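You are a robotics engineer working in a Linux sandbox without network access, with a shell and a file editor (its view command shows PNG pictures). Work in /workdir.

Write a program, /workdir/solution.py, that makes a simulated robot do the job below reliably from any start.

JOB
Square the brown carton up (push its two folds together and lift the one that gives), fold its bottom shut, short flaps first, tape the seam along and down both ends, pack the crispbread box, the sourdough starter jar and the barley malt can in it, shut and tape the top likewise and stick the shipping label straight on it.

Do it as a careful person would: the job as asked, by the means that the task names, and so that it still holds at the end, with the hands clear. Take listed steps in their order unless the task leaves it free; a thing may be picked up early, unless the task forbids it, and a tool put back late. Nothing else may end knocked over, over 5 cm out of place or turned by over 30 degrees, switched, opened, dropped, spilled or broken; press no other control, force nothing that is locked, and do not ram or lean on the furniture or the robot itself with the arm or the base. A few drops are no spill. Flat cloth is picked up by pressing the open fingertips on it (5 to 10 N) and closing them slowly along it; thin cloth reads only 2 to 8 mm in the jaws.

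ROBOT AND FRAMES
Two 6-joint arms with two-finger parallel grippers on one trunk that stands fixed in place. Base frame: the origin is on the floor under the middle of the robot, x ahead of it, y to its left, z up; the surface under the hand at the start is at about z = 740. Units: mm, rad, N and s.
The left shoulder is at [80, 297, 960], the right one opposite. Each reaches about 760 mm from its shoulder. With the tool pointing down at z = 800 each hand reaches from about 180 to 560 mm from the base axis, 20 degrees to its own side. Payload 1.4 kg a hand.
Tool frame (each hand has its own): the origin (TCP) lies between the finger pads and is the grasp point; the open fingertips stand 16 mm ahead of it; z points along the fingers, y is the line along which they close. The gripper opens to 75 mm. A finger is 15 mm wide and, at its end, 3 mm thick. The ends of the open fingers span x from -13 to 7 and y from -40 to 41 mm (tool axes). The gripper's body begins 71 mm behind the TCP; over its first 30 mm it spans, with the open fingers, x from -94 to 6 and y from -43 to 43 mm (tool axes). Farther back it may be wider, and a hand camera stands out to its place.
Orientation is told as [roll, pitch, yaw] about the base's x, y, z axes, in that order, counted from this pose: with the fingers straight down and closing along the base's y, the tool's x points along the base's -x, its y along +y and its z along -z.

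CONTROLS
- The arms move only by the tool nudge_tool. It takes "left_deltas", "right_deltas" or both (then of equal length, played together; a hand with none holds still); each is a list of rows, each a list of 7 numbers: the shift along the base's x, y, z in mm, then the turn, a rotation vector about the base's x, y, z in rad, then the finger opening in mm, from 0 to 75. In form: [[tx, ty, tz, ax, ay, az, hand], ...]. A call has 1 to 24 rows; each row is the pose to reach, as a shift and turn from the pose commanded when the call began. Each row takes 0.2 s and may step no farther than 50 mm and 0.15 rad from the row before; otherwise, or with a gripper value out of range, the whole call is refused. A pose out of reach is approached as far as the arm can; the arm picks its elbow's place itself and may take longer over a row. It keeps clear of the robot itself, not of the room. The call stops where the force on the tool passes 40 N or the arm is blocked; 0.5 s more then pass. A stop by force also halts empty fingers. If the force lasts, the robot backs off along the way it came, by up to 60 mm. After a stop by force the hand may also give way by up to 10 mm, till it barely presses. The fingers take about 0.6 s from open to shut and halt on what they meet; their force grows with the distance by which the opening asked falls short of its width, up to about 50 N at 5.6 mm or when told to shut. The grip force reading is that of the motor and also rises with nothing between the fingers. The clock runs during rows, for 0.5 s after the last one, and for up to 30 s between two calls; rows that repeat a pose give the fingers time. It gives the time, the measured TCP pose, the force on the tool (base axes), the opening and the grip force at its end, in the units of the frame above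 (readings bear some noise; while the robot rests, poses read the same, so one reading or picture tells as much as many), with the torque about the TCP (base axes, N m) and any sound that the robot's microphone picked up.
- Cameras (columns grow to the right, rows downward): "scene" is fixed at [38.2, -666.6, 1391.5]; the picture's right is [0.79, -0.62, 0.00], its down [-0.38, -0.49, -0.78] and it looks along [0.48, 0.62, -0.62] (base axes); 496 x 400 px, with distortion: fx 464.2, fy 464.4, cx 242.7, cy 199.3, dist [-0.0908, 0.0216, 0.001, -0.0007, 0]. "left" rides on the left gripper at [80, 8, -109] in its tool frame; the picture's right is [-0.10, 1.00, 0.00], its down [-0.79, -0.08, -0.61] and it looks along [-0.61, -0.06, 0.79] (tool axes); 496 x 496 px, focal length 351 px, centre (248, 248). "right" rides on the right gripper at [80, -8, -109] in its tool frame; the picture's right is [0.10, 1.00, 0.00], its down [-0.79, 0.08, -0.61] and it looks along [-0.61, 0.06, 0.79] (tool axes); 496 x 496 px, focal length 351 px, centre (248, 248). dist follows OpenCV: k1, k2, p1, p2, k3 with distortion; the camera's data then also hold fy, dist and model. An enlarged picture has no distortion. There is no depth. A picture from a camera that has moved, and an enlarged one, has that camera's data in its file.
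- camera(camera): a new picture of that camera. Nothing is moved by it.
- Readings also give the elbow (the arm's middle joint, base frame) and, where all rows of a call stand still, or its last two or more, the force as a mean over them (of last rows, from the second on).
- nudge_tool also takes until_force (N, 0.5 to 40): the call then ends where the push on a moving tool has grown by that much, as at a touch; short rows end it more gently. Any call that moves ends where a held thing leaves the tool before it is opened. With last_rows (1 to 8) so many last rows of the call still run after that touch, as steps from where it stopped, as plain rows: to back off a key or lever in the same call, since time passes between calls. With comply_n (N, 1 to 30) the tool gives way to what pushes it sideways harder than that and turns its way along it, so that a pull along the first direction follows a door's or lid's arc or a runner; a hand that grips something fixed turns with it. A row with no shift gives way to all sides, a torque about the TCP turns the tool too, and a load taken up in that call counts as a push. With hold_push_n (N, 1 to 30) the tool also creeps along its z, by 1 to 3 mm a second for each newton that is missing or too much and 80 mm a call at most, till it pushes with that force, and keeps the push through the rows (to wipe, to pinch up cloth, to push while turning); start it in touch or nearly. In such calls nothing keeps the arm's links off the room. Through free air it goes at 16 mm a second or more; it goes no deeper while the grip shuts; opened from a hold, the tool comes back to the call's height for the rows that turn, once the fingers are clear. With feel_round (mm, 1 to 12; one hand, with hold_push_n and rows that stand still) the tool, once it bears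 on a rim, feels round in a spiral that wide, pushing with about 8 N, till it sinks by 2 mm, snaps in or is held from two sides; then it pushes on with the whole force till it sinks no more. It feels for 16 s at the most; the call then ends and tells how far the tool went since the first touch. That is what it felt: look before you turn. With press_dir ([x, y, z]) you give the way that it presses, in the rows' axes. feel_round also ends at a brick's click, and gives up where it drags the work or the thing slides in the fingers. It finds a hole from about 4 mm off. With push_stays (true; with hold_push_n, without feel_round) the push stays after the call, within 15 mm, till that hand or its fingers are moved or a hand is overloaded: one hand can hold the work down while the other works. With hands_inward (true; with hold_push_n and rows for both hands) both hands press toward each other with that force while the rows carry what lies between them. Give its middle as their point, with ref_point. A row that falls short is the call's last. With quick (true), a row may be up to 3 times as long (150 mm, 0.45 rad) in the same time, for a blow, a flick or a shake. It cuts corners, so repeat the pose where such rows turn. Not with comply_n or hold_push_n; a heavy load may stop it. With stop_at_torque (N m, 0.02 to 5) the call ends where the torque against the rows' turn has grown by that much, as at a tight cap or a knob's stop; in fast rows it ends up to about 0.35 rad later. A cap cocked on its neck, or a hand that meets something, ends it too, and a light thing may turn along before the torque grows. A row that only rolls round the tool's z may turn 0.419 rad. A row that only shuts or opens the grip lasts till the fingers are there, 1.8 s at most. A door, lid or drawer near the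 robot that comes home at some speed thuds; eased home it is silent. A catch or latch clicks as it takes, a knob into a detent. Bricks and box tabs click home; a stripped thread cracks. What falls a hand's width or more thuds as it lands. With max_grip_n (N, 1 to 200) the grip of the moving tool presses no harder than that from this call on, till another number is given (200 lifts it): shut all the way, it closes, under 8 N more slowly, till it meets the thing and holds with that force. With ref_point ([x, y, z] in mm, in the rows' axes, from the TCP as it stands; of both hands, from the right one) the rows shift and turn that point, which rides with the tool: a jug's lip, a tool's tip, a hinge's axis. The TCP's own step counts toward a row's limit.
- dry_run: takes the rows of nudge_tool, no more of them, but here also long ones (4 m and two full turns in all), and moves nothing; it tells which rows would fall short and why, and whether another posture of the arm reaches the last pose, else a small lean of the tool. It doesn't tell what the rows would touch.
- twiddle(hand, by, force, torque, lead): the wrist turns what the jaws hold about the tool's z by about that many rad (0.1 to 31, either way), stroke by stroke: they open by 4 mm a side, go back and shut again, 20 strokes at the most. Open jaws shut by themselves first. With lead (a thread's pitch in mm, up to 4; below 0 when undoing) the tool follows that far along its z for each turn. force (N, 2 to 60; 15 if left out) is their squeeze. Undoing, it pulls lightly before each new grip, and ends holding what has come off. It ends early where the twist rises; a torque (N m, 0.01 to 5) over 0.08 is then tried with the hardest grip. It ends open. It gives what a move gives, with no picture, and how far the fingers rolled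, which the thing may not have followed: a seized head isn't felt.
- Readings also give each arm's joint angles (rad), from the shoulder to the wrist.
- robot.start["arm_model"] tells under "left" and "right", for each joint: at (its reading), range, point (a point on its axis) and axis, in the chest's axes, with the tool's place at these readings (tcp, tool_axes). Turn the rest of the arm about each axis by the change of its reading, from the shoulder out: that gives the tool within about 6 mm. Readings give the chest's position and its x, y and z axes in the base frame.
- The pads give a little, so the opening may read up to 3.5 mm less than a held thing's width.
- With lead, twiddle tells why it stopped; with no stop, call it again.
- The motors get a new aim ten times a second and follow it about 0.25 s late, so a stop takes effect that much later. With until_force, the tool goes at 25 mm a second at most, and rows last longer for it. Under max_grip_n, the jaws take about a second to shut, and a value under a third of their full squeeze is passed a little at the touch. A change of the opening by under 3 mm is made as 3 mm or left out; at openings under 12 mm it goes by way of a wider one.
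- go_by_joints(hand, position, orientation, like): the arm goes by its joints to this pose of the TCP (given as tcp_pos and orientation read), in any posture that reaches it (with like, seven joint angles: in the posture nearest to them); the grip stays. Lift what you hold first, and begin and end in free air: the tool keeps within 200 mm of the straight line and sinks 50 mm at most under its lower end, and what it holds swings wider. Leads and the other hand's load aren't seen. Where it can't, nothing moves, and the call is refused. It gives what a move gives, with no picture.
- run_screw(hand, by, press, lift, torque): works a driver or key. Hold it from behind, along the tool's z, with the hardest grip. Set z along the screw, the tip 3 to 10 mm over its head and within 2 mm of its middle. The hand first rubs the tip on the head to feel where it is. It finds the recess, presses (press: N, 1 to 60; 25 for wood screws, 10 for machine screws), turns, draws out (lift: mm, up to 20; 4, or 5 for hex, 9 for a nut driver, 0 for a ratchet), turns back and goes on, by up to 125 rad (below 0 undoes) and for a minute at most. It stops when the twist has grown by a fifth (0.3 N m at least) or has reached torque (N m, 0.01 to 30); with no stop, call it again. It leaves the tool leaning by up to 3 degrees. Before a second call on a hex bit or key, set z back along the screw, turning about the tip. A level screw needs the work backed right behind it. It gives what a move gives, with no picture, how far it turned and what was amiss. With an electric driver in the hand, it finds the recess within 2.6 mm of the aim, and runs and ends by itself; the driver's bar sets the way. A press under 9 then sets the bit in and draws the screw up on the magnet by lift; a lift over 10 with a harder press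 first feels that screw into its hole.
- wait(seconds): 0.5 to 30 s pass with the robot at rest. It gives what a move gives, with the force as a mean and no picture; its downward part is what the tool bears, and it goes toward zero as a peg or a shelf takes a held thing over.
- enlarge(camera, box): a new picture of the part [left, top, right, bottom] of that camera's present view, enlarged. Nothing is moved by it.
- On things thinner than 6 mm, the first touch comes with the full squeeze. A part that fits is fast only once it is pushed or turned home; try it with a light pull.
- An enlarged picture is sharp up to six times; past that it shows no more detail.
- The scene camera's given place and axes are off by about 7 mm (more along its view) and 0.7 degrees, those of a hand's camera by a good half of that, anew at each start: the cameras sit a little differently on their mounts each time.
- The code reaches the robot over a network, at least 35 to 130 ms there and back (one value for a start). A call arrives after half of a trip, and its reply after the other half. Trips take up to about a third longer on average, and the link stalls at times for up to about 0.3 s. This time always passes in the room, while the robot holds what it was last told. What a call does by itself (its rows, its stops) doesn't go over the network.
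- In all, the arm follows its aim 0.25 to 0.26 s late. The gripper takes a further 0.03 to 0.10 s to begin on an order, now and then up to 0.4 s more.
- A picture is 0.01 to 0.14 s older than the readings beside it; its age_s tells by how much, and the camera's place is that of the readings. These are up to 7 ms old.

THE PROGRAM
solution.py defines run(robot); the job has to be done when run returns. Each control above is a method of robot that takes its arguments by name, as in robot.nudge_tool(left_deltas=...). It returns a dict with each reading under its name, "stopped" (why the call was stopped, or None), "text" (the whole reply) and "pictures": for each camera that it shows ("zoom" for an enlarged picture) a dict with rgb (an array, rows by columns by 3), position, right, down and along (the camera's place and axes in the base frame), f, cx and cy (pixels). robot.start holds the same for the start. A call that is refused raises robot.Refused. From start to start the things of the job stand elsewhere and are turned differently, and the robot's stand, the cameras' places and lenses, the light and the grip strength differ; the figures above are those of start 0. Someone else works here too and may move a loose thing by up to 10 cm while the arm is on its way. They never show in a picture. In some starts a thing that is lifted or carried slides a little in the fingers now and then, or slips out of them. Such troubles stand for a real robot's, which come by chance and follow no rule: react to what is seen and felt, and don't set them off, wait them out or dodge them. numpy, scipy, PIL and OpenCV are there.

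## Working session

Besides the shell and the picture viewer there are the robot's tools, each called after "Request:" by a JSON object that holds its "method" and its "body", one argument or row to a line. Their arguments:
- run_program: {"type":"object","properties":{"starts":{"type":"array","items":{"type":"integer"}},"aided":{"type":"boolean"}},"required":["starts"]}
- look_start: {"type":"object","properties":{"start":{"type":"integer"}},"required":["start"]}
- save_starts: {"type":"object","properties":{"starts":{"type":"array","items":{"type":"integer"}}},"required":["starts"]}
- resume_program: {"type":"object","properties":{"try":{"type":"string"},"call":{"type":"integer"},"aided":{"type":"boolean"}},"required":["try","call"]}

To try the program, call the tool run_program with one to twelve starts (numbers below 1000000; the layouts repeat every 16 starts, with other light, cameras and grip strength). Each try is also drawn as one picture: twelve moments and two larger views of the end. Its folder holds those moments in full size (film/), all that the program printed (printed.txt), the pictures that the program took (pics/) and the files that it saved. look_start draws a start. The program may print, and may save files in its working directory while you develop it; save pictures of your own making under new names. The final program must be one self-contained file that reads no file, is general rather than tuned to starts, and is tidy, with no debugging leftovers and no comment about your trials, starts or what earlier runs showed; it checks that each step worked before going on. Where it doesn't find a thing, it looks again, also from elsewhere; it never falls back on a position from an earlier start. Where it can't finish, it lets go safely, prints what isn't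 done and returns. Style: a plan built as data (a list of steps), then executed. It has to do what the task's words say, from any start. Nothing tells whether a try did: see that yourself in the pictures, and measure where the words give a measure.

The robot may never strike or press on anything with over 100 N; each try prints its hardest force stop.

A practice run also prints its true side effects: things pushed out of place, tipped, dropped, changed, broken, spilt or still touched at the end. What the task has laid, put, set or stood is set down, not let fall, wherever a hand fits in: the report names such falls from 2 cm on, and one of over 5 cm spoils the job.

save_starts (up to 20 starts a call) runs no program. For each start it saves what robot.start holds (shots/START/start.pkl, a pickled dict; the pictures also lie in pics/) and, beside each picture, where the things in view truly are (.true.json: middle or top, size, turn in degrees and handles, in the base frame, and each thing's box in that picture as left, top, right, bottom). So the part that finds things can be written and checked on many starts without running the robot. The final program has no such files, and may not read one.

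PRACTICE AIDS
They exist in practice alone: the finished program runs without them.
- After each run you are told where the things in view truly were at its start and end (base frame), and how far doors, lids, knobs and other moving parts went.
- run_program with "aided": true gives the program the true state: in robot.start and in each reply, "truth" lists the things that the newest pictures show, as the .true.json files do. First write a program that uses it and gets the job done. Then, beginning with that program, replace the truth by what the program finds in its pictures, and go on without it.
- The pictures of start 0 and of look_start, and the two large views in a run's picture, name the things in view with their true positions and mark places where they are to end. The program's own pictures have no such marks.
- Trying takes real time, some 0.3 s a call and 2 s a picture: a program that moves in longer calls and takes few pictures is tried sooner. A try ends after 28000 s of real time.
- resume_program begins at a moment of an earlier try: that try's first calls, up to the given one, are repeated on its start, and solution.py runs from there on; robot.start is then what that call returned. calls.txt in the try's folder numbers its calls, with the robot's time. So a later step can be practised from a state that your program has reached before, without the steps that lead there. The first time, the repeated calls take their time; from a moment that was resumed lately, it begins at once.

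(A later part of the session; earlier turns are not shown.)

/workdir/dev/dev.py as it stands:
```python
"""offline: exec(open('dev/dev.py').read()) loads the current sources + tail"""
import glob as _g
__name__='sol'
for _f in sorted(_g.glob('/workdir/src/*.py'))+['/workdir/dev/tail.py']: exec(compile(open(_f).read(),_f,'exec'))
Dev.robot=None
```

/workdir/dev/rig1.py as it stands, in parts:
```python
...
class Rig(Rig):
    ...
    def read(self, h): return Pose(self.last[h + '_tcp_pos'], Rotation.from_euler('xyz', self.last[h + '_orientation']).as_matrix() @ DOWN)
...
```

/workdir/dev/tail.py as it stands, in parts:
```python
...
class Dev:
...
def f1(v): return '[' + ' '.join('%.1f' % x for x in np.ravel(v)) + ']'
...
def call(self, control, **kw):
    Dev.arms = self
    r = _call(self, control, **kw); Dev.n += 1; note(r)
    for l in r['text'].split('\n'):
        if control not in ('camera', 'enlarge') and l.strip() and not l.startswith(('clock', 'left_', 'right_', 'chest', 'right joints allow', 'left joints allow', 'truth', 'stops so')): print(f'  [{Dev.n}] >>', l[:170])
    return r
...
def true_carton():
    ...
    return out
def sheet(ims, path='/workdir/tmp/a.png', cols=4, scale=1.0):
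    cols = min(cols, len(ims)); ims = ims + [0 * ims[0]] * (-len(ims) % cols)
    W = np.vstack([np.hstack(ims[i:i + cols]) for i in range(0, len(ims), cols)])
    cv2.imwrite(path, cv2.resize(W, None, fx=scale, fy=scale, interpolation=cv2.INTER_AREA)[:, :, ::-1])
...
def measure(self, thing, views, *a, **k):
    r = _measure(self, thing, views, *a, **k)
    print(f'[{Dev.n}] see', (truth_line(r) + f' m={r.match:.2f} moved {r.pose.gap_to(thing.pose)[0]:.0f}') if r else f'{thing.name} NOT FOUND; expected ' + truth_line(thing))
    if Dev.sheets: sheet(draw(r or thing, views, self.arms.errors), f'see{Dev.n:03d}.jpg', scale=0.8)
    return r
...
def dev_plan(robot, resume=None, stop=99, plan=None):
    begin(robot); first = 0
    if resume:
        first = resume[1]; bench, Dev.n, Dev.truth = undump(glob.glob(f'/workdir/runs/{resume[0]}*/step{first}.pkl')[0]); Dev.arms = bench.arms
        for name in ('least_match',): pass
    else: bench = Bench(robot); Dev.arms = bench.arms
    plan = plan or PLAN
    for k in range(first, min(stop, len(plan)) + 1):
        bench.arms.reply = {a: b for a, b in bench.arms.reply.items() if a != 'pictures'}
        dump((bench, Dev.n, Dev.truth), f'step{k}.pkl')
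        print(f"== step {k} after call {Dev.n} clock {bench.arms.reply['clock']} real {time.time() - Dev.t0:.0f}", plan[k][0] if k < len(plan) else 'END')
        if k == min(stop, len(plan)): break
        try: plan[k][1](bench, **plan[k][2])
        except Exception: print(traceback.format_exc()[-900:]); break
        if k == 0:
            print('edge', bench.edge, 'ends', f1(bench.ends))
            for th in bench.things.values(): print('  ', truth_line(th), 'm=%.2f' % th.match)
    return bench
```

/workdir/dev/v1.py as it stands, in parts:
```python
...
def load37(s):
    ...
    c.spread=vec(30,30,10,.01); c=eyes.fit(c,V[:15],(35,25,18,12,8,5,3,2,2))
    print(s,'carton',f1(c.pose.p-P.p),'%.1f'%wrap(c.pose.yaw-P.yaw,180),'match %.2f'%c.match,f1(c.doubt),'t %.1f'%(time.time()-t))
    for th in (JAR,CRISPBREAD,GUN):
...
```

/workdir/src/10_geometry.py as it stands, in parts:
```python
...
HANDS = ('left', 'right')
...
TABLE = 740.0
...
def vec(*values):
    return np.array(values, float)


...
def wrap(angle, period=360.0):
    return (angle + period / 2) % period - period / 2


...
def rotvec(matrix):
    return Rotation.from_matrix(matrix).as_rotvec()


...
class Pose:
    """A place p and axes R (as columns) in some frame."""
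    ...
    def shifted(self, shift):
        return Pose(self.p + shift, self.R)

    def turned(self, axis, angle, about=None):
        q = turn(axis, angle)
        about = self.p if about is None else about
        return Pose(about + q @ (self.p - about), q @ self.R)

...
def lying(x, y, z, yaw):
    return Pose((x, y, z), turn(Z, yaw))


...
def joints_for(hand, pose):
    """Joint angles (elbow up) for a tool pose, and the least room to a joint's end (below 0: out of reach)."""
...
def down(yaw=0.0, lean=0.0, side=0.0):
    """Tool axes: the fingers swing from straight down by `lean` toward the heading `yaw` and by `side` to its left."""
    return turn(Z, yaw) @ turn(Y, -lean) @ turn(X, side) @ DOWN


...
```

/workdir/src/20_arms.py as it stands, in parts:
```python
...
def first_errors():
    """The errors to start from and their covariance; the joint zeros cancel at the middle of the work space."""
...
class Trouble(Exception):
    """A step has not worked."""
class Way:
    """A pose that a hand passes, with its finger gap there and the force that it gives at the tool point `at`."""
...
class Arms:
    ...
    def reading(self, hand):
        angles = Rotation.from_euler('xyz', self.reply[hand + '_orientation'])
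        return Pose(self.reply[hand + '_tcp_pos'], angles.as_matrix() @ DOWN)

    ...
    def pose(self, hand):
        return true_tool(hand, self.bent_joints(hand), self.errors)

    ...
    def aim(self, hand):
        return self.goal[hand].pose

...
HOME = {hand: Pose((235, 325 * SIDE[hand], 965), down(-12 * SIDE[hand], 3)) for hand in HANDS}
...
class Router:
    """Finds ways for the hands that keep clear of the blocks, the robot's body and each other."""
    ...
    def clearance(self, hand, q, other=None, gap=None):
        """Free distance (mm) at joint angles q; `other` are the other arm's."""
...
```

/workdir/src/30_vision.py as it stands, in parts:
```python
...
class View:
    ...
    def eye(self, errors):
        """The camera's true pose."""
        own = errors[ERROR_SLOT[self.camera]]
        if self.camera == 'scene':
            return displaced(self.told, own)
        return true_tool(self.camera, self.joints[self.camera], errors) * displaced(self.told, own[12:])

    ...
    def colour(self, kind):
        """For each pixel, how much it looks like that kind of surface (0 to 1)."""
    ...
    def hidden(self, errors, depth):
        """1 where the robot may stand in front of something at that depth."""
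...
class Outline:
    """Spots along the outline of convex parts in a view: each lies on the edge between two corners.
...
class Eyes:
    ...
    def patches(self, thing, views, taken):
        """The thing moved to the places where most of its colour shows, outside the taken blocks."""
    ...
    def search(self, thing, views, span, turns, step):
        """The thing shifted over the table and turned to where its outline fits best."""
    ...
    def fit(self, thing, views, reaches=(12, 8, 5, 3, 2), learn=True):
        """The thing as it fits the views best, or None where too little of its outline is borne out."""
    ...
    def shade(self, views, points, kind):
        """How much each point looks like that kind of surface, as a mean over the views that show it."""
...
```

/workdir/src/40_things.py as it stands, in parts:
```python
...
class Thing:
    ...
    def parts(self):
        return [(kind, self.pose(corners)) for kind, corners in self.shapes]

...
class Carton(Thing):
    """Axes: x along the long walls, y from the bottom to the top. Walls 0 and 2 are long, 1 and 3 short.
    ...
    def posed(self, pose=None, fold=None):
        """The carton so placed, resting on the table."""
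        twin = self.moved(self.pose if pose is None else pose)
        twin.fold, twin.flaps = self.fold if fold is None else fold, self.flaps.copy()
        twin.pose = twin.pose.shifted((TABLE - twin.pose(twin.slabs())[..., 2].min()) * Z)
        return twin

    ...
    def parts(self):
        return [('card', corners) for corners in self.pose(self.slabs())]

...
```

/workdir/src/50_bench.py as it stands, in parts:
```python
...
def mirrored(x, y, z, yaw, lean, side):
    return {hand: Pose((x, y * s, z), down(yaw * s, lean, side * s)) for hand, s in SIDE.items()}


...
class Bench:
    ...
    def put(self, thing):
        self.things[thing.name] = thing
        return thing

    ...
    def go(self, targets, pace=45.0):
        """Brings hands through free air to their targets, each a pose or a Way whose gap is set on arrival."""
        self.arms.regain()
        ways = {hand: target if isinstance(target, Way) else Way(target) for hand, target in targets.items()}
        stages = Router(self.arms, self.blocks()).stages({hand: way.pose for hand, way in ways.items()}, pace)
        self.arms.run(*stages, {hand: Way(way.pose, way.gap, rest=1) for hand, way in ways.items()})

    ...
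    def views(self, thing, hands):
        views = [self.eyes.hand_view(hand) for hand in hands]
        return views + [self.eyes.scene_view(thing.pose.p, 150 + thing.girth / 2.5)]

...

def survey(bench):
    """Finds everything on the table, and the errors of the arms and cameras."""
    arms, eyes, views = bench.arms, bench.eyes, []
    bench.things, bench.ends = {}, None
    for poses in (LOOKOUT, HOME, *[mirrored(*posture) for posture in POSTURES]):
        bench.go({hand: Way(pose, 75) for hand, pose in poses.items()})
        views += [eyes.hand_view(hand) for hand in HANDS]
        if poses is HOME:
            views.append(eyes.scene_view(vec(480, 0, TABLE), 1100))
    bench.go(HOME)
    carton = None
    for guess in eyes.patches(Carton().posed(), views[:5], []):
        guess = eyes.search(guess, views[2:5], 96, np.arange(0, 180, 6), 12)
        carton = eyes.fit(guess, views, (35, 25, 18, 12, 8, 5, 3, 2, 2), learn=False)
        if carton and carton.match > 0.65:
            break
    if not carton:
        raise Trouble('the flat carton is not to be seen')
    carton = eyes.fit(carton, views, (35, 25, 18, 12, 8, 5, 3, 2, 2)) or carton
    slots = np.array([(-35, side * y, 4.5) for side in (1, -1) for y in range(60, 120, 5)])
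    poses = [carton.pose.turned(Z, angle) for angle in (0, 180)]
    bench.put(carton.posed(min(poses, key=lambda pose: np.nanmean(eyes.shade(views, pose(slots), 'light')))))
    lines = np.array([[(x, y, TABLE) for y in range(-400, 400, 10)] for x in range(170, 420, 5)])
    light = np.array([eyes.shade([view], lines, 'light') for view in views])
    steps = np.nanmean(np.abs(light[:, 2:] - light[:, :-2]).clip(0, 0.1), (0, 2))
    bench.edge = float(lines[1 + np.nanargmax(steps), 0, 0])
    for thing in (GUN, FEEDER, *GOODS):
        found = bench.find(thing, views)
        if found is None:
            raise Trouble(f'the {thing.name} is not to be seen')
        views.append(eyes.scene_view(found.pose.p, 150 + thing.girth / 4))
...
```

Request:
{"method": "run_program", "body": {
  "starts": [4,10],
  "aided": true
}}

```text
start 4: the program ran to its end; ended at 82 s after 57 calls; force stops 0; side effects: none; picture: runs/038_start4/film.png
truly, at the start (base frame, mm): crispbread box middle [374.0, 374.0, 773.0], turned -178.0 degrees; brown carton inside top [400.0, 75.0, 818.0], turned -90.0 degrees; sourdough starter jar middle [333.0, -216.0, 776.0], turned -179.0 degrees; barley malt can middle [304.0, -420.0, 775.0], turned 76.0 degrees; shipping label middle [520.0, 345.0, 815.0], turned -90.0 degrees; brown carton back bottom flap middle [356.0, -75.0, 751.0], turned to 0.0 degrees (shut 90.0, open 0.0); brown carton front bottom flap middle [356.0, 75.0, 742.0], turned to 0.0 degrees (shut 90.0, open 0.0); brown carton back wall middle [445.0, -75.0, 751.0], turned to 178.0 degrees (shut 90.0, open 0.0); brown carton left bottom flap middle [360.0, 110.0, 748.0], turned to 0.0 degrees (shut 90.0, open 0.0); brown carton left wall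 middle [445.0, 110.0, 748.0], turned to 2.0 degrees (shut 90.0, open 0.0); brown carton back top flap middle [534.0, -75.0, 751.0], turned to 0.0 degrees (shut 90.0, open 0.0); brown carton left top flap middle [530.0, 110.0, 748.0], turned to 0.0 degrees (shut 90.0, open 0.0); brown carton front top flap middle [534.0, 75.0, 742.0], turned to 0.0 degrees (shut 90.0, open 0.0); label feeder middle [546.0, 345.0, 777.0], turned -90.0 degrees; bakery door lever middle [139.0, 586.0, 1021.0], turned to -0.0 degrees (shut 0.0, open 40.0)
truly, at the end (base frame, mm): brown carton middle [445.0, 75.0, 742.0], turned -90.0 degrees; crispbread box middle [374.0, 374.0, 773.0], turned -178.0 degrees; brown carton inside top [400.0, 75.0, 818.0], turned -90.0 degrees; sourdough starter jar middle [333.0, -216.0, 776.0], turned -179.0 degrees; barley malt can middle [304.0, -420.0, 775.0], turned 76.0 degrees; shipping label middle [520.0, 345.0, 815.0], turned -90.0 degrees; brown carton left bottom flap middle [360.0, 110.0, 748.0], turned to 0.0 degrees (shut 90.0, open 0.0); label feeder middle [546.0, 345.0, 777.0], turned -90.0 degrees; bakery door lever middle [139.0, 586.0, 1021.0], turned to -0.0 degrees (shut 0.0, open 40.0); brown carton left wall middle [445.0, 110.0, 748.0], turned to 2.0 degrees (shut 90.0, open 0.0); brown carton front bottom flap middle [356.0, 75.0, 742.0], turned to 0.0 degrees (shut 90.0, open 0.0); brown carton back bottom flap middle [356.0, -75.0, 751.0], turned to 0.0 degrees (shut 90.0, open 0.0); brown carton right wall middle [445.0, -110.0, 744.0], turned to 2.0 degrees (shut 90.0, open 0.0); brown carton back wall middle [445.0, -75.0, 751.0], turned to 178.0 degrees (shut 90.0, open 0.0); brown carton left top flap middle [530.0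, 110.0, 748.0], turned to 0.0 degrees (shut 90.0, open 0.0); red tape gun middle [589.0, -336.0, 769.0], turned 10.0 degrees
truly, parts that move: brown carton back bottom flap turns from 90 (shut) to 0 (open) degrees: 0 at the start, 0 to 0 on the way, 0 at the end; brown carton front bottom flap turns from 90 (shut) to 0 (open) degrees: 0 at the start, 0 to 0 on the way, 0 at the end; brown carton back wall turns from 90 (shut) to 0 (open) degrees: 178 at the start, 178 to 178 on the way, 178 at the end; brown carton left bottom flap turns from 90 (shut) to 0 (open) degrees: 0 at the start, 0 to 0 on the way, 0 at the end; brown carton left wall turns from 90 (shut) to 0 (open) degrees: 2 at the start, 2 to 2 on the way, 2 at the end; brown carton back top flap turns from 90 (shut) to 0 (open) degrees: 0 at the start, 0 to 0 on the way, 0 at the end; brown carton left top flap turns from 90 (shut) to 0 (open) degrees: 0 at the start, 0 to 0 on the way, 0 at the end; brown carton front top flap turns from 90 (shut) to 0 (open) degrees: 0 at the start, 0 to 0 on the way, 0 at the end

start 10: the program ran to its end; ended at 139 s after 82 calls; force stops 1, the hardest at 40 N; side effects: none; picture: runs/038_start10/film.png
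truly, at the start (base frame, mm): brown carton middle [497.0, 164.0, 742.0], turned 6.0 degrees; crispbread box middle [433.0, 345.0, 773.0], turned 110.0 degrees; brown carton inside top [501.0, 119.0, 818.0], turned 6.0 degrees; sourdough starter jar middle [494.0, -192.0, 776.0], turned 125.0 degrees; barley malt can middle [506.0, -285.0, 775.0], turned -123.0 degrees; shipping label middle [620.0, 385.0, 815.0], turned -89.0 degrees; brown carton left wall middle [462.0, 160.0, 748.0], turned to 2.0 degrees (shut 90.0, open 0.0); brown carton left top flap middle [454.0, 245.0, 748.0], turned to 0.0 degrees (shut 90.0, open 0.0); brown carton left bottom flap middle [470.0, 76.0, 748.0], turned to 0.0 degrees (shut 90.0, open 0.0); brown carton front top flap middle [488.0, 252.0, 742.0], turned to 0.0 degrees (shut 90.0, open 0.0); brown carton front bottom flap middle [506.0, 75.0, 742.0], turned to 0.0 degrees (shut 90.0, open 0.0); brown carton back wall middle [646.0, 178.0, 751.0], turned to 178.0 degrees (shut 90.0, open 0.0); brown carton back top flap middle [637.0, 267.0, 751.0], turned to 0.0 degrees (shut 90.0, open 0.0); brown carton back bottom flap middle [655.0, 90.0, 751.0], turned to 0.0 degrees (shut 90.0, open 0.0)
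truly, at the end (base frame, mm): brown carton middle [393.0, 14.0, 742.0], turned -49.0 degrees; crispbread box middle [445.0, 419.0, 773.0], turned -162.0 degrees; brown carton inside top [359.0, -15.0, 818.0], turned -49.0 degrees; sourdough starter jar middle [517.0, -322.0, 776.0], turned 125.0 degrees; barley malt can middle [396.0, -352.0, 775.0], turned -122.0 degrees; shipping label middle [620.0, 385.0, 815.0], turned -89.0 degrees; brown carton left bottom flap middle [306.0, -15.0, 748.0], turned to -0.0 degrees (shut 90.0, open 0.0); brown carton front bottom flap middle [326.0, -44.0, 742.0], turned to 0.5 degrees (shut 90.0, open 0.0); brown carton front top flap middle [460.0, 73.0, 742.0], turned to 0.0 degrees (shut 90.0, open 0.0); brown carton left top flap middle [434.0, 97.0, 748.0], turned to -0.2 degrees (shut 90.0, open 0.0); brown carton left wall middle [370.0, 41.0, 748.0], turned to 2.0 degrees (shut 90.0, open 0.0); brown carton back top flap middle [558.0, -41.0, 751.0], turned to 0.0 degrees (shut 90.0, open 0.0); brown carton back bottom flap middle [424.0, -157.0, 751.0], turned to 0.0 degrees (shut 90.0, open 0.0); brown carton back wall middle [491.0, -99.0, 751.0], turned to 178.0 degrees (shut 90.0, open 0.0); brown carton right bottom flap middle [450.0, -181.0, 744.0], turned to 0.0 degrees (shut 90.0, open 0.0); brown carton right wall middle [514.0, -126.0, 744.0], turned to 2.0 degrees (shut 90.0, open 0.0)
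truly, parts that move: brown carton left wall turns from 90 (shut) to 0 (open) degrees: 2 at the start, 2 to 2 on the way, 2 at the end; brown carton left top flap turns from 90 (shut) to 0 (open) degrees: 0 at the start, -0.3 to 0 on the way, -0.2 at the end; brown carton left bottom flap turns from 90 (shut) to 0 (open) degrees: 0 at the start, 0 to 0 on the way, -0 at the end; brown carton front top flap turns from 90 (shut) to 0 (open) degrees: 0 at the start, 0 to 0 on the way, 0 at the end; brown carton front bottom flap turns from 90 (shut) to 0 (open) degrees: 0 at the start, 0 to 0.5 on the way, 0.5 at the end; brown carton back wall turns from 90 (shut) to 0 (open) degrees: 178 at the start, 178 to 178 on the way, 178 at the end; brown carton back top flap turns from 90 (shut) to 0 (open) degrees: 0 at the start, 0 to 0 on the way, 0 at the end; brown carton back bottom flap turns from 90 (shut) to 0 (open) degrees: 0 at the start, 0 to 0 on the way, 0 at the end
```

```bash
cd /workdir; dev/l
```

```text
#### 038_start10
== step 0 after call 0 clock 0.0 real 0 find the things
edge 355.0 ends [-397.6 446.7]
   carton [571.3 172.2 746.1] yaw 5.6 fold 2 flaps [[0, 0, 0, 0], [0, 0, 0, 0]] | err [-0.2 1.3 -0.1] 0.1deg fold 2  m=0.98
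   tape gun [716.6 -327.5 769.0] yaw 3.1 | err [1.6 1.5 0.0] yaw 4.0 tilt 0 (old) m=0.65
   label feeder [619.2 385.5 815.0] yaw 0.8 | err [-0.8 0.5 0.0] yaw -89.0 tilt 0 m=0.74
   crispbread box [432.6 346.0 773.0] yaw 109.2 | err [-0.4 1.0 0.0] yaw 110.0 tilt 0 m=0.64
   sourdough starter jar [493.6 -192.1 776.0] yaw 0.0 | err [-0.4 -0.1 0.0] yaw 125.0 tilt 0 m=0.85
   barley malt can [505.9 -284.9 775.0] yaw 0.0 | err [-0.1 0.1 0.0] yaw -123.0 tilt 0 m=0.78
== step 1 after call 29 clock 32.7 real 78 clear a place for the carton
[32] see crispbread box [432.0 344.2 773.0] yaw 109.5 | err [-1.0 -0.8 0.0] yaw 110.0 tilt 0 m=0.71 moved 2
[33]  l tip=[436.0 340.0 772.2] e=[2.3 -0.1 1.9] eR=[-0.1 -0.5 0.5] F=[0.3 -0.6 1.6] gap=74.9
[34]  l tip=[434.0 339.5 770.1] e=[0.3 -0.6 -0.2] eR=[-0.2 -0.5 0.6] F=[1.1 1.0 4.6] gap=47.1
[35]  l tip=[427.2 339.0 785.9] e=[-5.9 -1.0 -6.4] eR=[-0.3 1.8 0.5] F=[-0.6 0.8 -5.1] gap=47.1
[37]  l tip=[450.1 420.1 783.9] e=[0.2 0.9 3.7] eR=[0.2 -0.3 0.5] F=[0.1 0.2 1.1] gap=47.1
[38]  l tip=[449.5 420.2 770.5] e=[-0.4 1.0 0.4] eR=[0.2 -0.2 0.5] F=[0.7 0.3 5.9] gap=47.1
[39]  l tip=[450.8 420.7 769.3] e=[0.8 1.5 -0.9] eR=[0.3 -0.6 0.6] F=[0.4 0.7 1.9] gap=74.9
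[40]  l tip=[439.8 416.3 818.7] e=[-4.8 -0.9 -6.1] eR=[-0.3 1.7 0.9] F=[1.1 0.5 -3.0] gap=74.9
[42] see crispbread box [446.5 421.6 773.0] yaw -162.3 | err [1.5 2.6 0.0] yaw -162.0 tilt 0 m=0.98 moved 4
[45] see barley malt can [506.0 -284.3 775.0] yaw 0.0 | err [0.0 0.7 0.0] yaw -123.0 tilt 0 m=0.79 moved 1
[46]  r tip=[513.3 -284.8 777.4] e=[2.9 1.1 3.0] eR=[-0.1 -0.8 -0.5] F=[-0.4 0.4 2.7] gap=74.9
[47]  r tip=[513.4 -285.6 777.1] e=[3.0 0.3 2.7] eR=[-0.2 -0.8 -0.6] F=[-0.1 -0.1 3.9] gap=51.3
[48]  r tip=[504.6 -285.9 788.5] e=[-5.0 0.0 -7.7] eR=[-0.3 1.7 -0.5] F=[-0.2 -0.6 -3.9] gap=51.3
[50]  r tip=[402.1 -353.6 787.0] e=[-1.3 0.2 -0.1] eR=[0.1 -0.0 0.5] F=[0.9 0.3 0.9] gap=51.3
[51]  r tip=[402.8 -353.6 777.6] e=[-0.5 0.3 0.5] eR=[0.1 -0.1 0.5] F=[0.4 -0.1 5.8] gap=51.3
[52]  r tip=[403.8 -354.0 775.6] e=[0.3 -0.1 -1.5] eR=[0.1 -0.2 0.5] F=[-0.3 -0.3 1.3] gap=74.9
[53]  r tip=[395.6 -351.7 827.8] e=[-2.3 0.2 -3.9] eR=[0.3 1.0 0.6] F=[0.3 0.5 -2.5] gap=74.9
[55] see barley malt can [395.3 -349.4 775.0] yaw 0.0 | err [-0.7 2.6 0.0] yaw -122.0 tilt 0 m=0.82 moved 3
[58] see sourdough starter jar [494.9 -191.5 776.0] yaw -0.0 | err [0.9 0.5 0.0] yaw 125.0 tilt 0 m=0.92 moved 1
[59]  r tip=[501.0 -186.5 779.6] e=[1.6 4.9 3.2] eR=[0.6 -0.6 -0.4] F=[0.3 0.2 2.6] gap=74.9
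[60]  r tip=[500.8 -186.7 777.0] e=[1.4 4.7 0.6] eR=[0.6 -0.6 -0.4] F=[-0.2 -0.3 4.1] gap=53.6
[61]  r tip=[492.3 -189.0 788.4] e=[-6.4 2.5 -9.8] eR=[-0.0 1.9 -0.4] F=[0.2 -0.3 -4.8] gap=53.6
[63]  r tip=[522.5 -319.4 789.9] e=[-0.6 -1.5 2.9] eR=[-0.3 -0.4 0.3] F=[0.5 -0.7 0.9] gap=53.6
[64]  r tip=[523.4 -320.1 777.4] e=[0.3 -2.2 0.4] eR=[-0.3 -0.4 0.3] F=[-0.9 0.4 5.4] gap=53.6
[65]  r tip=[524.4 -320.5 776.4] e=[1.3 -2.6 -0.6] eR=[-0.4 -0.6 0.3] F=[1.6 0.2 0.8] gap=74.5
[66]  r tip=[514.8 -320.0 823.6] e=[-2.5 -1.6 -8.1] eR=[-0.3 1.1 0.3] F=[0.0 0.8 -3.0] gap=74.5
[68] see sourdough starter jar [518.4 -319.9 776.0] yaw -0.0 | err [1.4 2.1 0.0] yaw 125.0 tilt 0 m=0.85 moved 3
== step 2 after call 68 clock 109.7 real 158 lay the carton ready
[72] see carton [572.1 171.7 746.1] yaw 5.4 fold 2 flaps [[0, 0, 0, 0], [0, 0, 0, 0]] | err [0.6 1.1 -0.5] 0.3deg fold 2  m=0.95 moved 1
[76] see carton [572.4 171.8 746.1] yaw 5.4 fold 2 flaps [[0, 0, 0, 0], [0, 0, 0, 0]] | err [1.0 1.3 -0.5] 0.3deg fold 2  m=0.99 moved 0
[77]  l tip=[472.9 301.9 745.0] e=[3.2 -0.8 2.9] eR=[-0.3 -0.8 0.2] F=[0.7 1.1 2.1] gap=0.0
[77]  r tip=[497.7 25.6 747.3] e=[1.5 1.7 5.2] eR=[0.4 -0.6 -0.0] F=[-3.9 -3.0 2.0] gap=0.0
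  [80] >> right hand out of reach, approached as far as the arm can: row 6 (row 6: the arm would meet the robot's body; short by 8.0 mm and 0.017 rad)
[80]  l tip=[506.1 123.3 748.6] e=[-7.4 -4.0 -53.4] eR=[-0.7 0.4 -0.7] F=[-10.3 2.3 1.5] gap=0.0
[80]  r tip=[291.1 -36.1 741.1] e=[10.4 5.8 -61.0] eR=[0.5 -0.9 -0.9] F=[3.4 2.7 -3.1] gap=0.0
  [81] >> stopped in row 3 (left hand): the force on the tool passed its limit at 40 N (the readings are from after the stop); the commanded pose is now the measured one
 "solution.py", line 1360, in lay_ready
    if lies_ready(bench.inspect(), bench.flat_site):
                  ~~~~~~~~~~~~~^^
  File "solution.py", line 1147, in inspect
    self.go({hand: self.watching(hand, carton.pose.p, 330) for hand in free})
    ~~~~~~~^^^^^^^^^^^^^^^^^^^^^^^^^^^^^^^^^^^^^^^^^^^^^^^^^^^^^^^^^^^^^^^^^^
  File "solution.py", line 1085, in go
    self.arms.run(*stages, {hand: Way(way.pose, way.gap, rest=1) for hand, way in ways.items()})
    ~~~~~~~~~~~~~^^^^^^^^^^^^^^^^^^^^^^^^^^^^^^^^^^^^^^^^^^^^^^^^^^^^^^^^^^^^^^^^^^^^^^^^^^^^^^^
  File "solution.py", line 1586, in run_stages
    try: _run(self, *stages, **k)
         ~~~~^^^^^^^^^^^^^^^^^^^^
  File "solution.py", line 437, in run
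    raise Trouble(reply['stopped'].split(';')[0])
<run_path>.Trouble: stopped in row 3 (left hand): the force on the tool passed its limit at 40 N (the readings are from after the stop)

#### 038_start4
== step 0 after call 0 clock 0.0 real 0 find the things
edge 255.0 ends [-439.1 412.2]
   carton [443.3 6.5 746.1] yaw -88.2 fold 2 flaps [[0, 0, 0, 0], [0, 0, 0, 0]] | err [-1.7 6.5 -0.5] 1.8deg fold 2  m=0.85
   tape gun [587.1 -325.4 769.0] yaw 10.1 | err [-1.9 10.6 0.0] yaw 10.0 tilt 0 (old) m=0.48
   label feeder [514.7 352.1 815.0] yaw 0.0 | err [-5.3 7.1 0.0] yaw -90.0 tilt 0 m=0.59
   crispbread box [371.0 379.8 773.0] yaw 2.3 | err [-3.0 5.8 0.0] yaw -178.0 tilt 0 (old) m=0.72
   sourdough starter jar [329.1 -217.0 776.0] yaw 0.0 | err [-3.9 -1.0 0.0] yaw -179.0 tilt 0 m=0.55
   barley malt can [303.8 -413.1 775.0] yaw -0.0 | err [-0.2 6.9 0.0] yaw 76.0 tilt 0 m=0.74
== step 1 after call 29 clock 33.5 real 93 clear a place for the carton
[32] see sourdough starter jar NOT FOUND; expected sourdough starter jar [329.1 -217.0 776.0] yaw 0.0 | err [-3.9 -1.0 0.0] yaw -179.0 tilt 0
[36] see sourdough starter jar [328.3 -217.6 776.0] yaw 0.0 | err [-4.7 -1.6 0.0] yaw -179.0 tilt 0 m=0.68 moved 1
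[39] see sourdough starter jar NOT FOUND; expected sourdough starter jar [328.3 -217.6 776.0] yaw 0.0 | err [-4.7 -1.6 0.0] yaw -179.0 tilt 0
[43] see sourdough starter jar [328.7 -217.8 776.0] yaw 0.0 | err [-4.3 -1.8 0.0] yaw -179.0 tilt 0 m=0.69 moved 0
[46] see sourdough starter jar NOT FOUND; expected sourdough starter jar [328.7 -217.8 776.0] yaw 0.0 | err [-4.3 -1.8 0.0] yaw -179.0 tilt 0
[50] see sourdough starter jar [328.7 -217.4 776.0] yaw 0.0 | err [-4.3 -1.4 0.0] yaw -179.0 tilt 0 m=0.68 moved 0
[53] see sourdough starter jar NOT FOUND; expected sourdough starter jar [328.7 -217.4 776.0] yaw 0.0 | err [-4.3 -1.4 0.0] yaw -179.0 tilt 0
[57] see sourdough starter jar [328.7 -217.2 776.0] yaw 0.0 | err [-4.3 -1.2 0.0] yaw -179.0 tilt 0 m=0.74 moved 0
Traceback (most recent call last):
  File "solution.py", line 1602, in dev_plan
    try: plan[k][1](bench, **plan[k][2])
         ~~~~~~~~~~^^^^^^^^^^^^^^^^^^^^^
  File "solution.py", line 1303, in clear_place
    move_aside(bench, thing, spots[np.argmax(merits)])
    ~~~~~~~~~~^^^^^^^^^^^^^^^^^^^^^^^^^^^^^^^^^^^^^^^^
  File "solution.py", line 1256, in move_aside
    take(bench, hand, thing, grip, 2 * thing.high[1])
    ~~~~^^^^^^^^^^^^^^^^^^^^^^^^^^^^^^^^^^^^^^^^^^^^^
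  File "solution.py", line 1224, in take
    raise Trouble(f'the {thing.name} does not stay put')
<run_path>.Trouble: the sourdough starter jar does not stay put
```

```bash
cd /workdir; cat > dev/see <<'E'
#!/usr/bin/env python3
"""see RUN n1 n2 ... : stack see sheets"""
import sys,glob,cv2,numpy as np,os
d=sorted(glob.glob('/workdir/runs/'+sys.argv[1]+'*'))[-1]; ims=[]
if os.path.exists('/workdir/tmp/a.png'): os.remove('/workdir/tmp/a.png')
for n in sys.argv[2:]:
    im=cv2.imread(f'{d}/see{int(n):03d}.jpg'); cv2.putText(im,n,(5,20),0,.7,(255,255,255),2); ims.append(im)
rows=[[]]
for im in ims:
    if sum(i.shape[1] for i in rows[-1])+im.shape[1]>1600: rows.append([])
    rows[-1].append(im)
rows=[np.hstack(r) for r in rows]; w=max(r.shape[1] for r in rows)
cv2.imwrite('/workdir/tmp/a.png',np.vstack([np.pad(r,((0,0),(0,w-r.shape[1]),(0,0))) for r in rows]))
E
chmod +x dev/see; dev/see 038_start4 32 39 36
cat > tmp/t.py <<'E'
exec(open('dev/v1.py').read())
for s in (10,6,4,12):
  for reaches in ((35,25,18,12,8,5,3,2,2),(35,25,18,12,8,5,25,18,12,8,5,3,2,2),(50,35,35,25,25,18,18,12,12,8,8,5,3,2,2)):
    arms,eyes,V,T=load37(s); P=true_carton()[0]
    c=next(eyes.patches(Carton().posed(),V[:5],[])); c=eyes.search(c,V[2:5],96,np.arange(-180,0,6),12)
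    c=eyes.fit(c,V[:15],reaches)
    print(s,'carton',f1(c.pose.p-P.p),'%.1f'%wrap(c.pose.yaw-P.yaw,180),'match %.2f'%c.match)
  c.spread=vec(.01,.01,.01,.01); arms.doubt*=1e-4
  print([ '%.2f'%(r.match if r else 0) for v in V[:15] for r in [eyes.fit(c,[v],(2,),learn=False)]])
E
python3 tmp/t.py 2>&1 | grep -v Warn
```

```text
10 carton [-5.1 3.4 -0.5] 0.6 match 0.86
10 carton [-5.2 3.3 -0.5] 0.6 match 0.86
10 carton [-5.2 3.4 -0.5] 0.6 match 0.86
['0.68', '0.88', '0.53', '0.00', '0.99', '0.64', '0.96', '0.76', '0.96', '0.93', '0.85', '0.84', '0.87', '0.91', '0.94']
6 carton [-2.3 -0.7 -0.5] -0.6 match 0.88
6 carton [-2.3 -0.7 -0.5] -0.6 match 0.88
6 carton [-2.3 -0.7 -0.5] -0.6 match 0.88
['0.84', '0.92', '0.00', '0.87', '0.89', '0.93', '0.90', '0.73', '0.86', '0.83', '1.00', '0.81', '0.89', '0.59', '0.94']
4 carton [-0.4 -0.6 -0.5] -0.2 match 0.97
4 carton [-0.4 -0.6 -0.5] -0.2 match 0.98
4 carton [-0.4 -0.6 -0.5] -0.2 match 0.98
['1.00', '0.98', '0.98', '0.85', '1.00', '1.00', '0.98', '0.80', '0.99', '1.00', '0.99', '0.97', '0.98', '1.00', '0.95']
12 carton [1.0 0.7 -0.5] 0.0 match 0.94
12 carton [0.9 0.7 -0.5] 0.1 match 0.94
12 carton [0.9 0.7 -0.5] 0.1 match 0.93
['0.86', '0.96', '0.80', '0.98', '0.71', '0.88', '1.00', '0.94', '0.96', '0.97', '1.00', '0.76', '1.00', '0.99', '0.99']
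```

View /workdir/tmp/a.png

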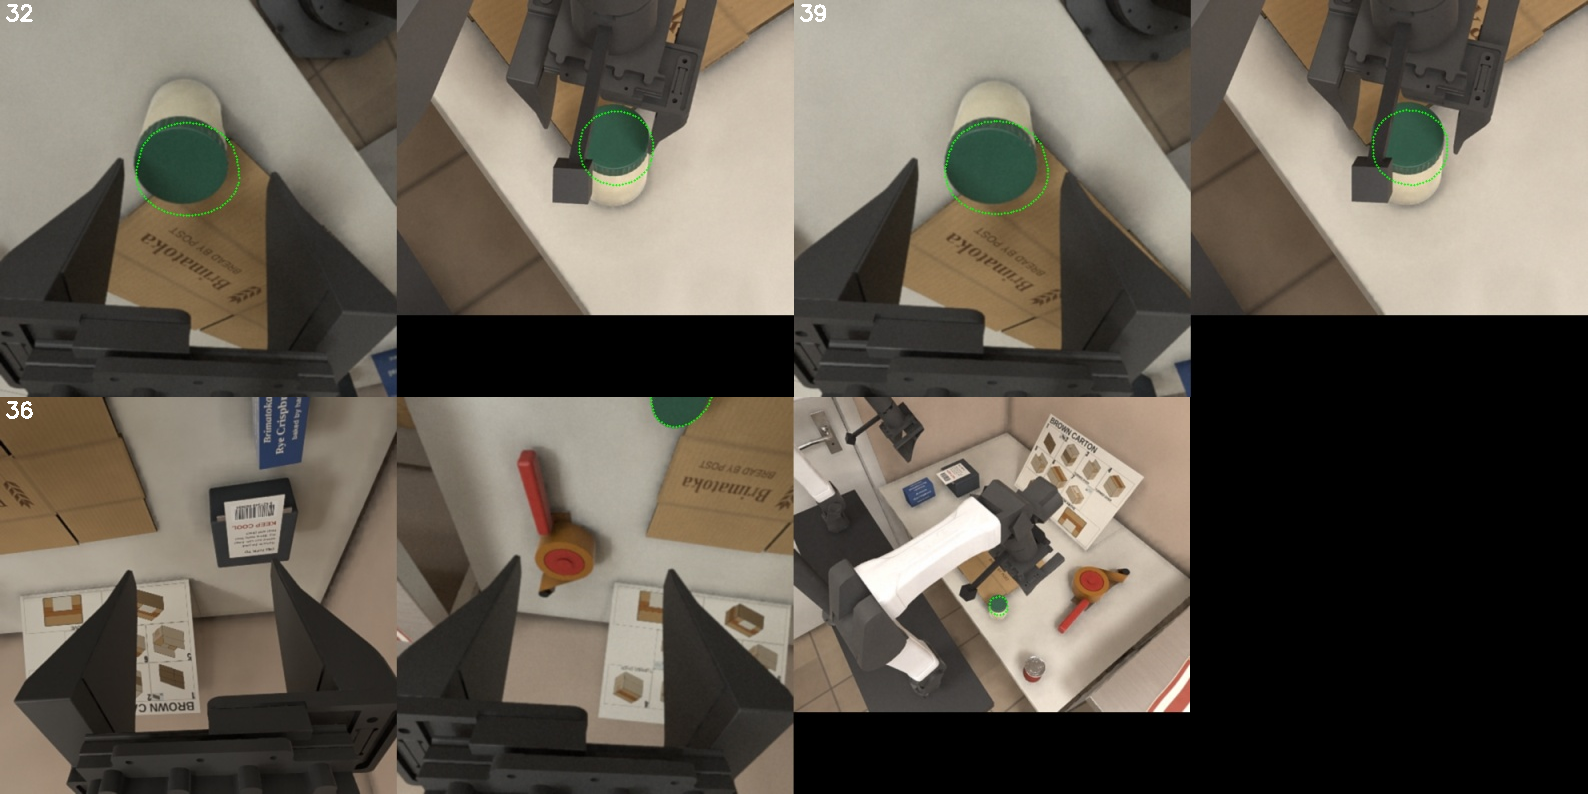

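```bash
cd /workdir; cat > tmp/t.py <<'E'
exec(open('dev/v1.py').read())
arms,eyes,V,T=load37(10); P=true_carton()[0]
c=Carton().posed(lying(*P.p,P.yaw)); c.spread=vec(.01,.01,.01,.01); c=eyes.fit(c,V[:15],(35,25,18,12,8,5,3,2,2)); print(c.match); ims=[]; mp=[]
for k in (2,5,6,8,12,13):
    v=V[k]; e=v.eye(arms.errors); o=Outline(v,e,c.parts(),5.); hid=v.hidden(arms.errors,o.depth)
    px,found,vis=o.measure(v,hid,6*v.focal/o.depth); miss=np.sum((px-o.uv)*o.outward,1); ok=found&vis
    print(k,found.sum(),vis.sum(),np.percentile(miss[ok],[5,25,50,75,95]).round(1))
    j=np.argmax(np.convolve(np.where(vis,np.where(found,np.abs(miss),2),0),np.ones(7),'same')); x,y=np.clip(o.uv[j].astype(int),40,455)
    for src,dst in (((v.rgb-4).clip(0,255),ims),(np.dstack([v.colour('card')]*3)*255,mp)):
        im=cv2.resize(src[y-40:y+40,x-40:x+40].astype(np.uint8),(496,496),interpolation=cv2.INTER_CUBIC)
        for p,q,f in zip(o.uv,px,found):
            cv2.circle(im,tuple(((p-(x-40,y-40))*6.2).astype(int)),3,(0,255,0),-1)
            if f: cv2.circle(im,tuple(((q-(x-40,y-40))*6.2).astype(int)),3,(255,0,0),-1)
        dst.append(im)
sheet(ims+mp,cols=6,scale=.6)
E
rm -f tmp/a.png; python3 tmp/t.py 2>&1 | grep -v Warn
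```

```text
0.979679802955665
2 49 61 [-1.  -0.3  0.5  1.2  2.2]
5 171 171 [-1.7 -0.5  0.2  0.7  1.7]
6 126 126 [-0.9 -0.3 -0.1  0.2  1. ]
8 73 73 [-0.8 -0.3  0.   0.5  0.8]
12 120 120 [-1.1 -0.6 -0.4  0.2  0.6]
13 147 147 [-1.  -0.4 -0.2  0.   1.1]
```

View /workdir/tmp/a.png

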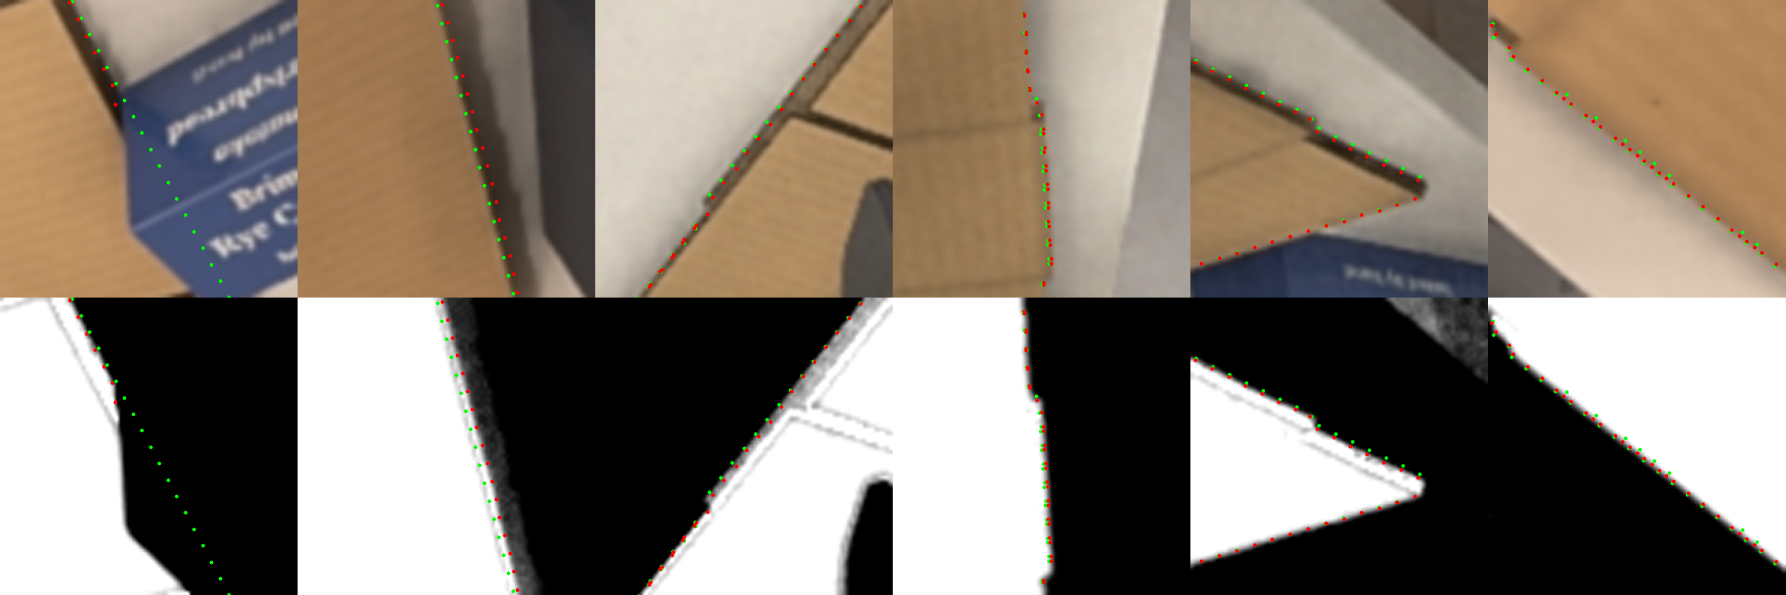

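```bash
cd /workdir; python3 - <<'E'
s=open('src/50_bench.py').read()
a=s.index("    carton = None\n    for guess"); b=s.index("    lines = np.array([[(x, y, TABLE)")
s=s[:a]+'''    bench.put(calibrate(bench, views))
'''+s[b:]
s=s.replace('''def survey(bench):''','''def calibrate(bench, views):
    """Finds the flat carton, and from it the errors of the arms and cameras."""
    arms, eyes, reaches = bench.arms, bench.eyes, (35, 25, 18, 12, 8, 5, 3, 2, 2)
    slots = np.array([(-35, side * y, 4.5) for side in (1, -1) for y in range(60, 120, 5)])
    for guess in list(eyes.patches(Carton().posed(), views[:5], [])):
        arms.errors, arms.doubt = first_errors()
        carton = eyes.fit(eyes.search(guess, views[2:5], 96, np.arange(0, 180, 6), 12), views, reaches)
        if carton and carton.match > 0.65:
            poses = [carton.pose.turned(Z, angle) for angle in (0, 180)]
            carton = carton.posed(min(poses, key=lambda pose: np.nanmean(eyes.shade(views, pose(slots), 'light'))))
            arms.doubt, arms.errors = first_errors()[::-1]
            return eyes.fit(carton, views, reaches) or carton
    raise Trouble('the flat carton is not to be seen')


def survey(bench):''').replace("arms.doubt, arms.errors = first_errors()[::-1]","arms.errors, arms.doubt = first_errors()").replace("    arms, eyes, views = bench.arms, bench.eyes, []\n","    eyes, views = bench.eyes, []\n")
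open('src/50_bench.py','w').write(s)
E
cat > dev/exp.py <<'E'
def run(robot):
    b = dev_plan(robot, ('038_start10', 1), 1); a = b.arms
    def jq(tag, h):
        q = joints_for(h, a.reading(h))[0]; print(tag, h[0], 'cmd-read', f1((joints_for(h, a.sent[h])[0] - q) * 1000), 'drag', f1(a.drag[h]), 'e', f1(a.pose(h).p - a.aim(h).p))
    P = mirrored(450, 250, 900, 0, 10, 0); b.go(P); Dev.mock = True
    for d, pace in ((-40 * Z, 10), (22 * Z, 8), (22 * Z, 8), (-22 * Z, 8), (50 * Z, 25), (-50 * Z, 25), (-30 * X, 10), (30 * X, 10)):
        a.run({h: Way(a.aim(h).shifted(d), pace=pace) for h in HANDS}); print(d); jq('  0', 'left'); jq('  0', 'right')
        a.call('wait', seconds=1.5); jq('  w', 'left')
    b.go(HOME); R = Router(a, [])
    def probe(h, poses):
        rows = [[*map(float, p.p - a.sent[h].p), *map(float, rotvec(p.R @ a.sent[h].R.T)), 0.0] for p in poses]
        r = robot.dry_run(**{h + '_deltas': rows}); return r['text']
    for z, yaw, lean, side, y in ((760, 0, 8, 0, -30), (760, -32, 8, 12, -30), (860, 0, 10, 0, -30), (960, 0, 10, 0, -100), (760, 0, 8, 0, -300), (860, 80, 10, 0, -60), (860, 0, 40, 35, -80)):
        poses = [Pose((x, y, z), down(yaw, lean, side)) for x in range(400, 150, -15)]
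        t = probe('right', poses); m = re.findall(r'row (\d+)[^;]*', t); print((z, yaw, lean, side, y), t[:230].replace('\n', ' '))
        print('   ', [(int(p.p[0]), round(float(R.clearance('right', joints_for('right', p)[0], gap=0)))) for p in poses[3:13]])
E
dev/build
```

```text
1627 lines
```

Request:
{"method": "resume_program", "body": {
  "try": "038_start10",
  "call": 29,
  "aided": true
}}

```text
start 10: the program ran to its end; ended at 82 s after 25 calls; force stops 0; side effects: none; picture: runs/039_start10/film.png
truly, at the start (base frame, mm): brown carton middle [497.0, 164.0, 742.0], turned 6.0 degrees; crispbread box middle [433.0, 345.0, 773.0], turned 110.0 degrees; brown carton inside top [501.0, 119.0, 818.0], turned 6.0 degrees; sourdough starter jar middle [494.0, -192.0, 776.0], turned 125.0 degrees; barley malt can middle [506.0, -285.0, 775.0], turned -123.0 degrees; shipping label middle [620.0, 385.0, 815.0], turned -89.0 degrees; brown carton left wall middle [462.0, 160.0, 748.0], turned to 2.0 degrees (shut 90.0, open 0.0); brown carton left top flap middle [454.0, 245.0, 748.0], turned to 0.0 degrees (shut 90.0, open 0.0); brown carton left bottom flap middle [470.0, 76.0, 748.0], turned to 0.0 degrees (shut 90.0, open 0.0); brown carton front top flap middle [488.0, 252.0, 742.0], turned to 0.0 degrees (shut 90.0, open 0.0); brown carton front bottom flap middle [506.0, 75.0, 742.0], turned to 0.0 degrees (shut 90.0, open 0.0); brown carton back wall middle [646.0, 178.0, 751.0], turned to 178.0 degrees (shut 90.0, open 0.0); brown carton back top flap middle [637.0, 267.0, 751.0], turned to 0.0 degrees (shut 90.0, open 0.0); brown carton back bottom flap middle [655.0, 90.0, 751.0], turned to 0.0 degrees (shut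 90.0, open 0.0)
truly, at the end (base frame, mm): brown carton middle [497.0, 164.0, 742.0], turned 6.0 degrees; crispbread box middle [433.0, 345.0, 773.0], turned 110.0 degrees; brown carton inside top [501.0, 119.0, 818.0], turned 6.0 degrees; sourdough starter jar middle [494.0, -192.0, 776.0], turned 125.0 degrees; barley malt can middle [506.0, -285.0, 775.0], turned -123.0 degrees; shipping label middle [620.0, 385.0, 815.0], turned -89.0 degrees; bakery door lever middle [238.0, 636.0, 1021.0], turned to -0.0 degrees (shut 0.0, open 40.0); brown carton left top flap middle [454.0, 245.0, 748.0], turned to 0.0 degrees (shut 90.0, open 0.0); brown carton front top flap middle [488.0, 252.0, 742.0], turned to 0.0 degrees (shut 90.0, open 0.0); brown carton left wall middle [462.0, 160.0, 748.0], turned to 2.0 degrees (shut 90.0, open 0.0); brown carton left bottom flap middle [470.0, 76.0, 748.0], turned to 0.0 degrees (shut 90.0, open 0.0); bakery door middle [-50.0, 636.0, 999.0], turned to 0.0 degrees (shut 0.0, open 100.0); brown carton front bottom flap middle [506.0, 75.0, 742.0], turned to 0.0 degrees (shut 90.0, open 0.0)
truly, parts that move: brown carton left wall turns from 90 (shut) to 0 (open) degrees: 2 at the start, 2 to 2 on the way, 2 at the end; brown carton left top flap turns from 90 (shut) to 0 (open) degrees: 0 at the start, 0 to 0 on the way, 0 at the end; brown carton left bottom flap turns from 90 (shut) to 0 (open) degrees: 0 at the start, 0 to 0 on the way, 0 at the end; brown carton front top flap turns from 90 (shut) to 0 (open) degrees: 0 at the start, 0 to 0 on the way, 0 at the end; brown carton front bottom flap turns from 90 (shut) to 0 (open) degrees: 0 at the start, 0 to 0 on the way, 0 at the end; brown carton back wall turns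 from 90 (shut) to 0 (open) degrees: 178 at the start, 178 to 178 on the way, 178 at the end; brown carton back top flap turns from 90 (shut) to 0 (open) degrees: 0 at the start, 0 to 0 on the way, 0 at the end; brown carton back bottom flap turns from 90 (shut) to 0 (open) degrees: 0 at the start, 0 to 0 on the way, 0 at the end
```

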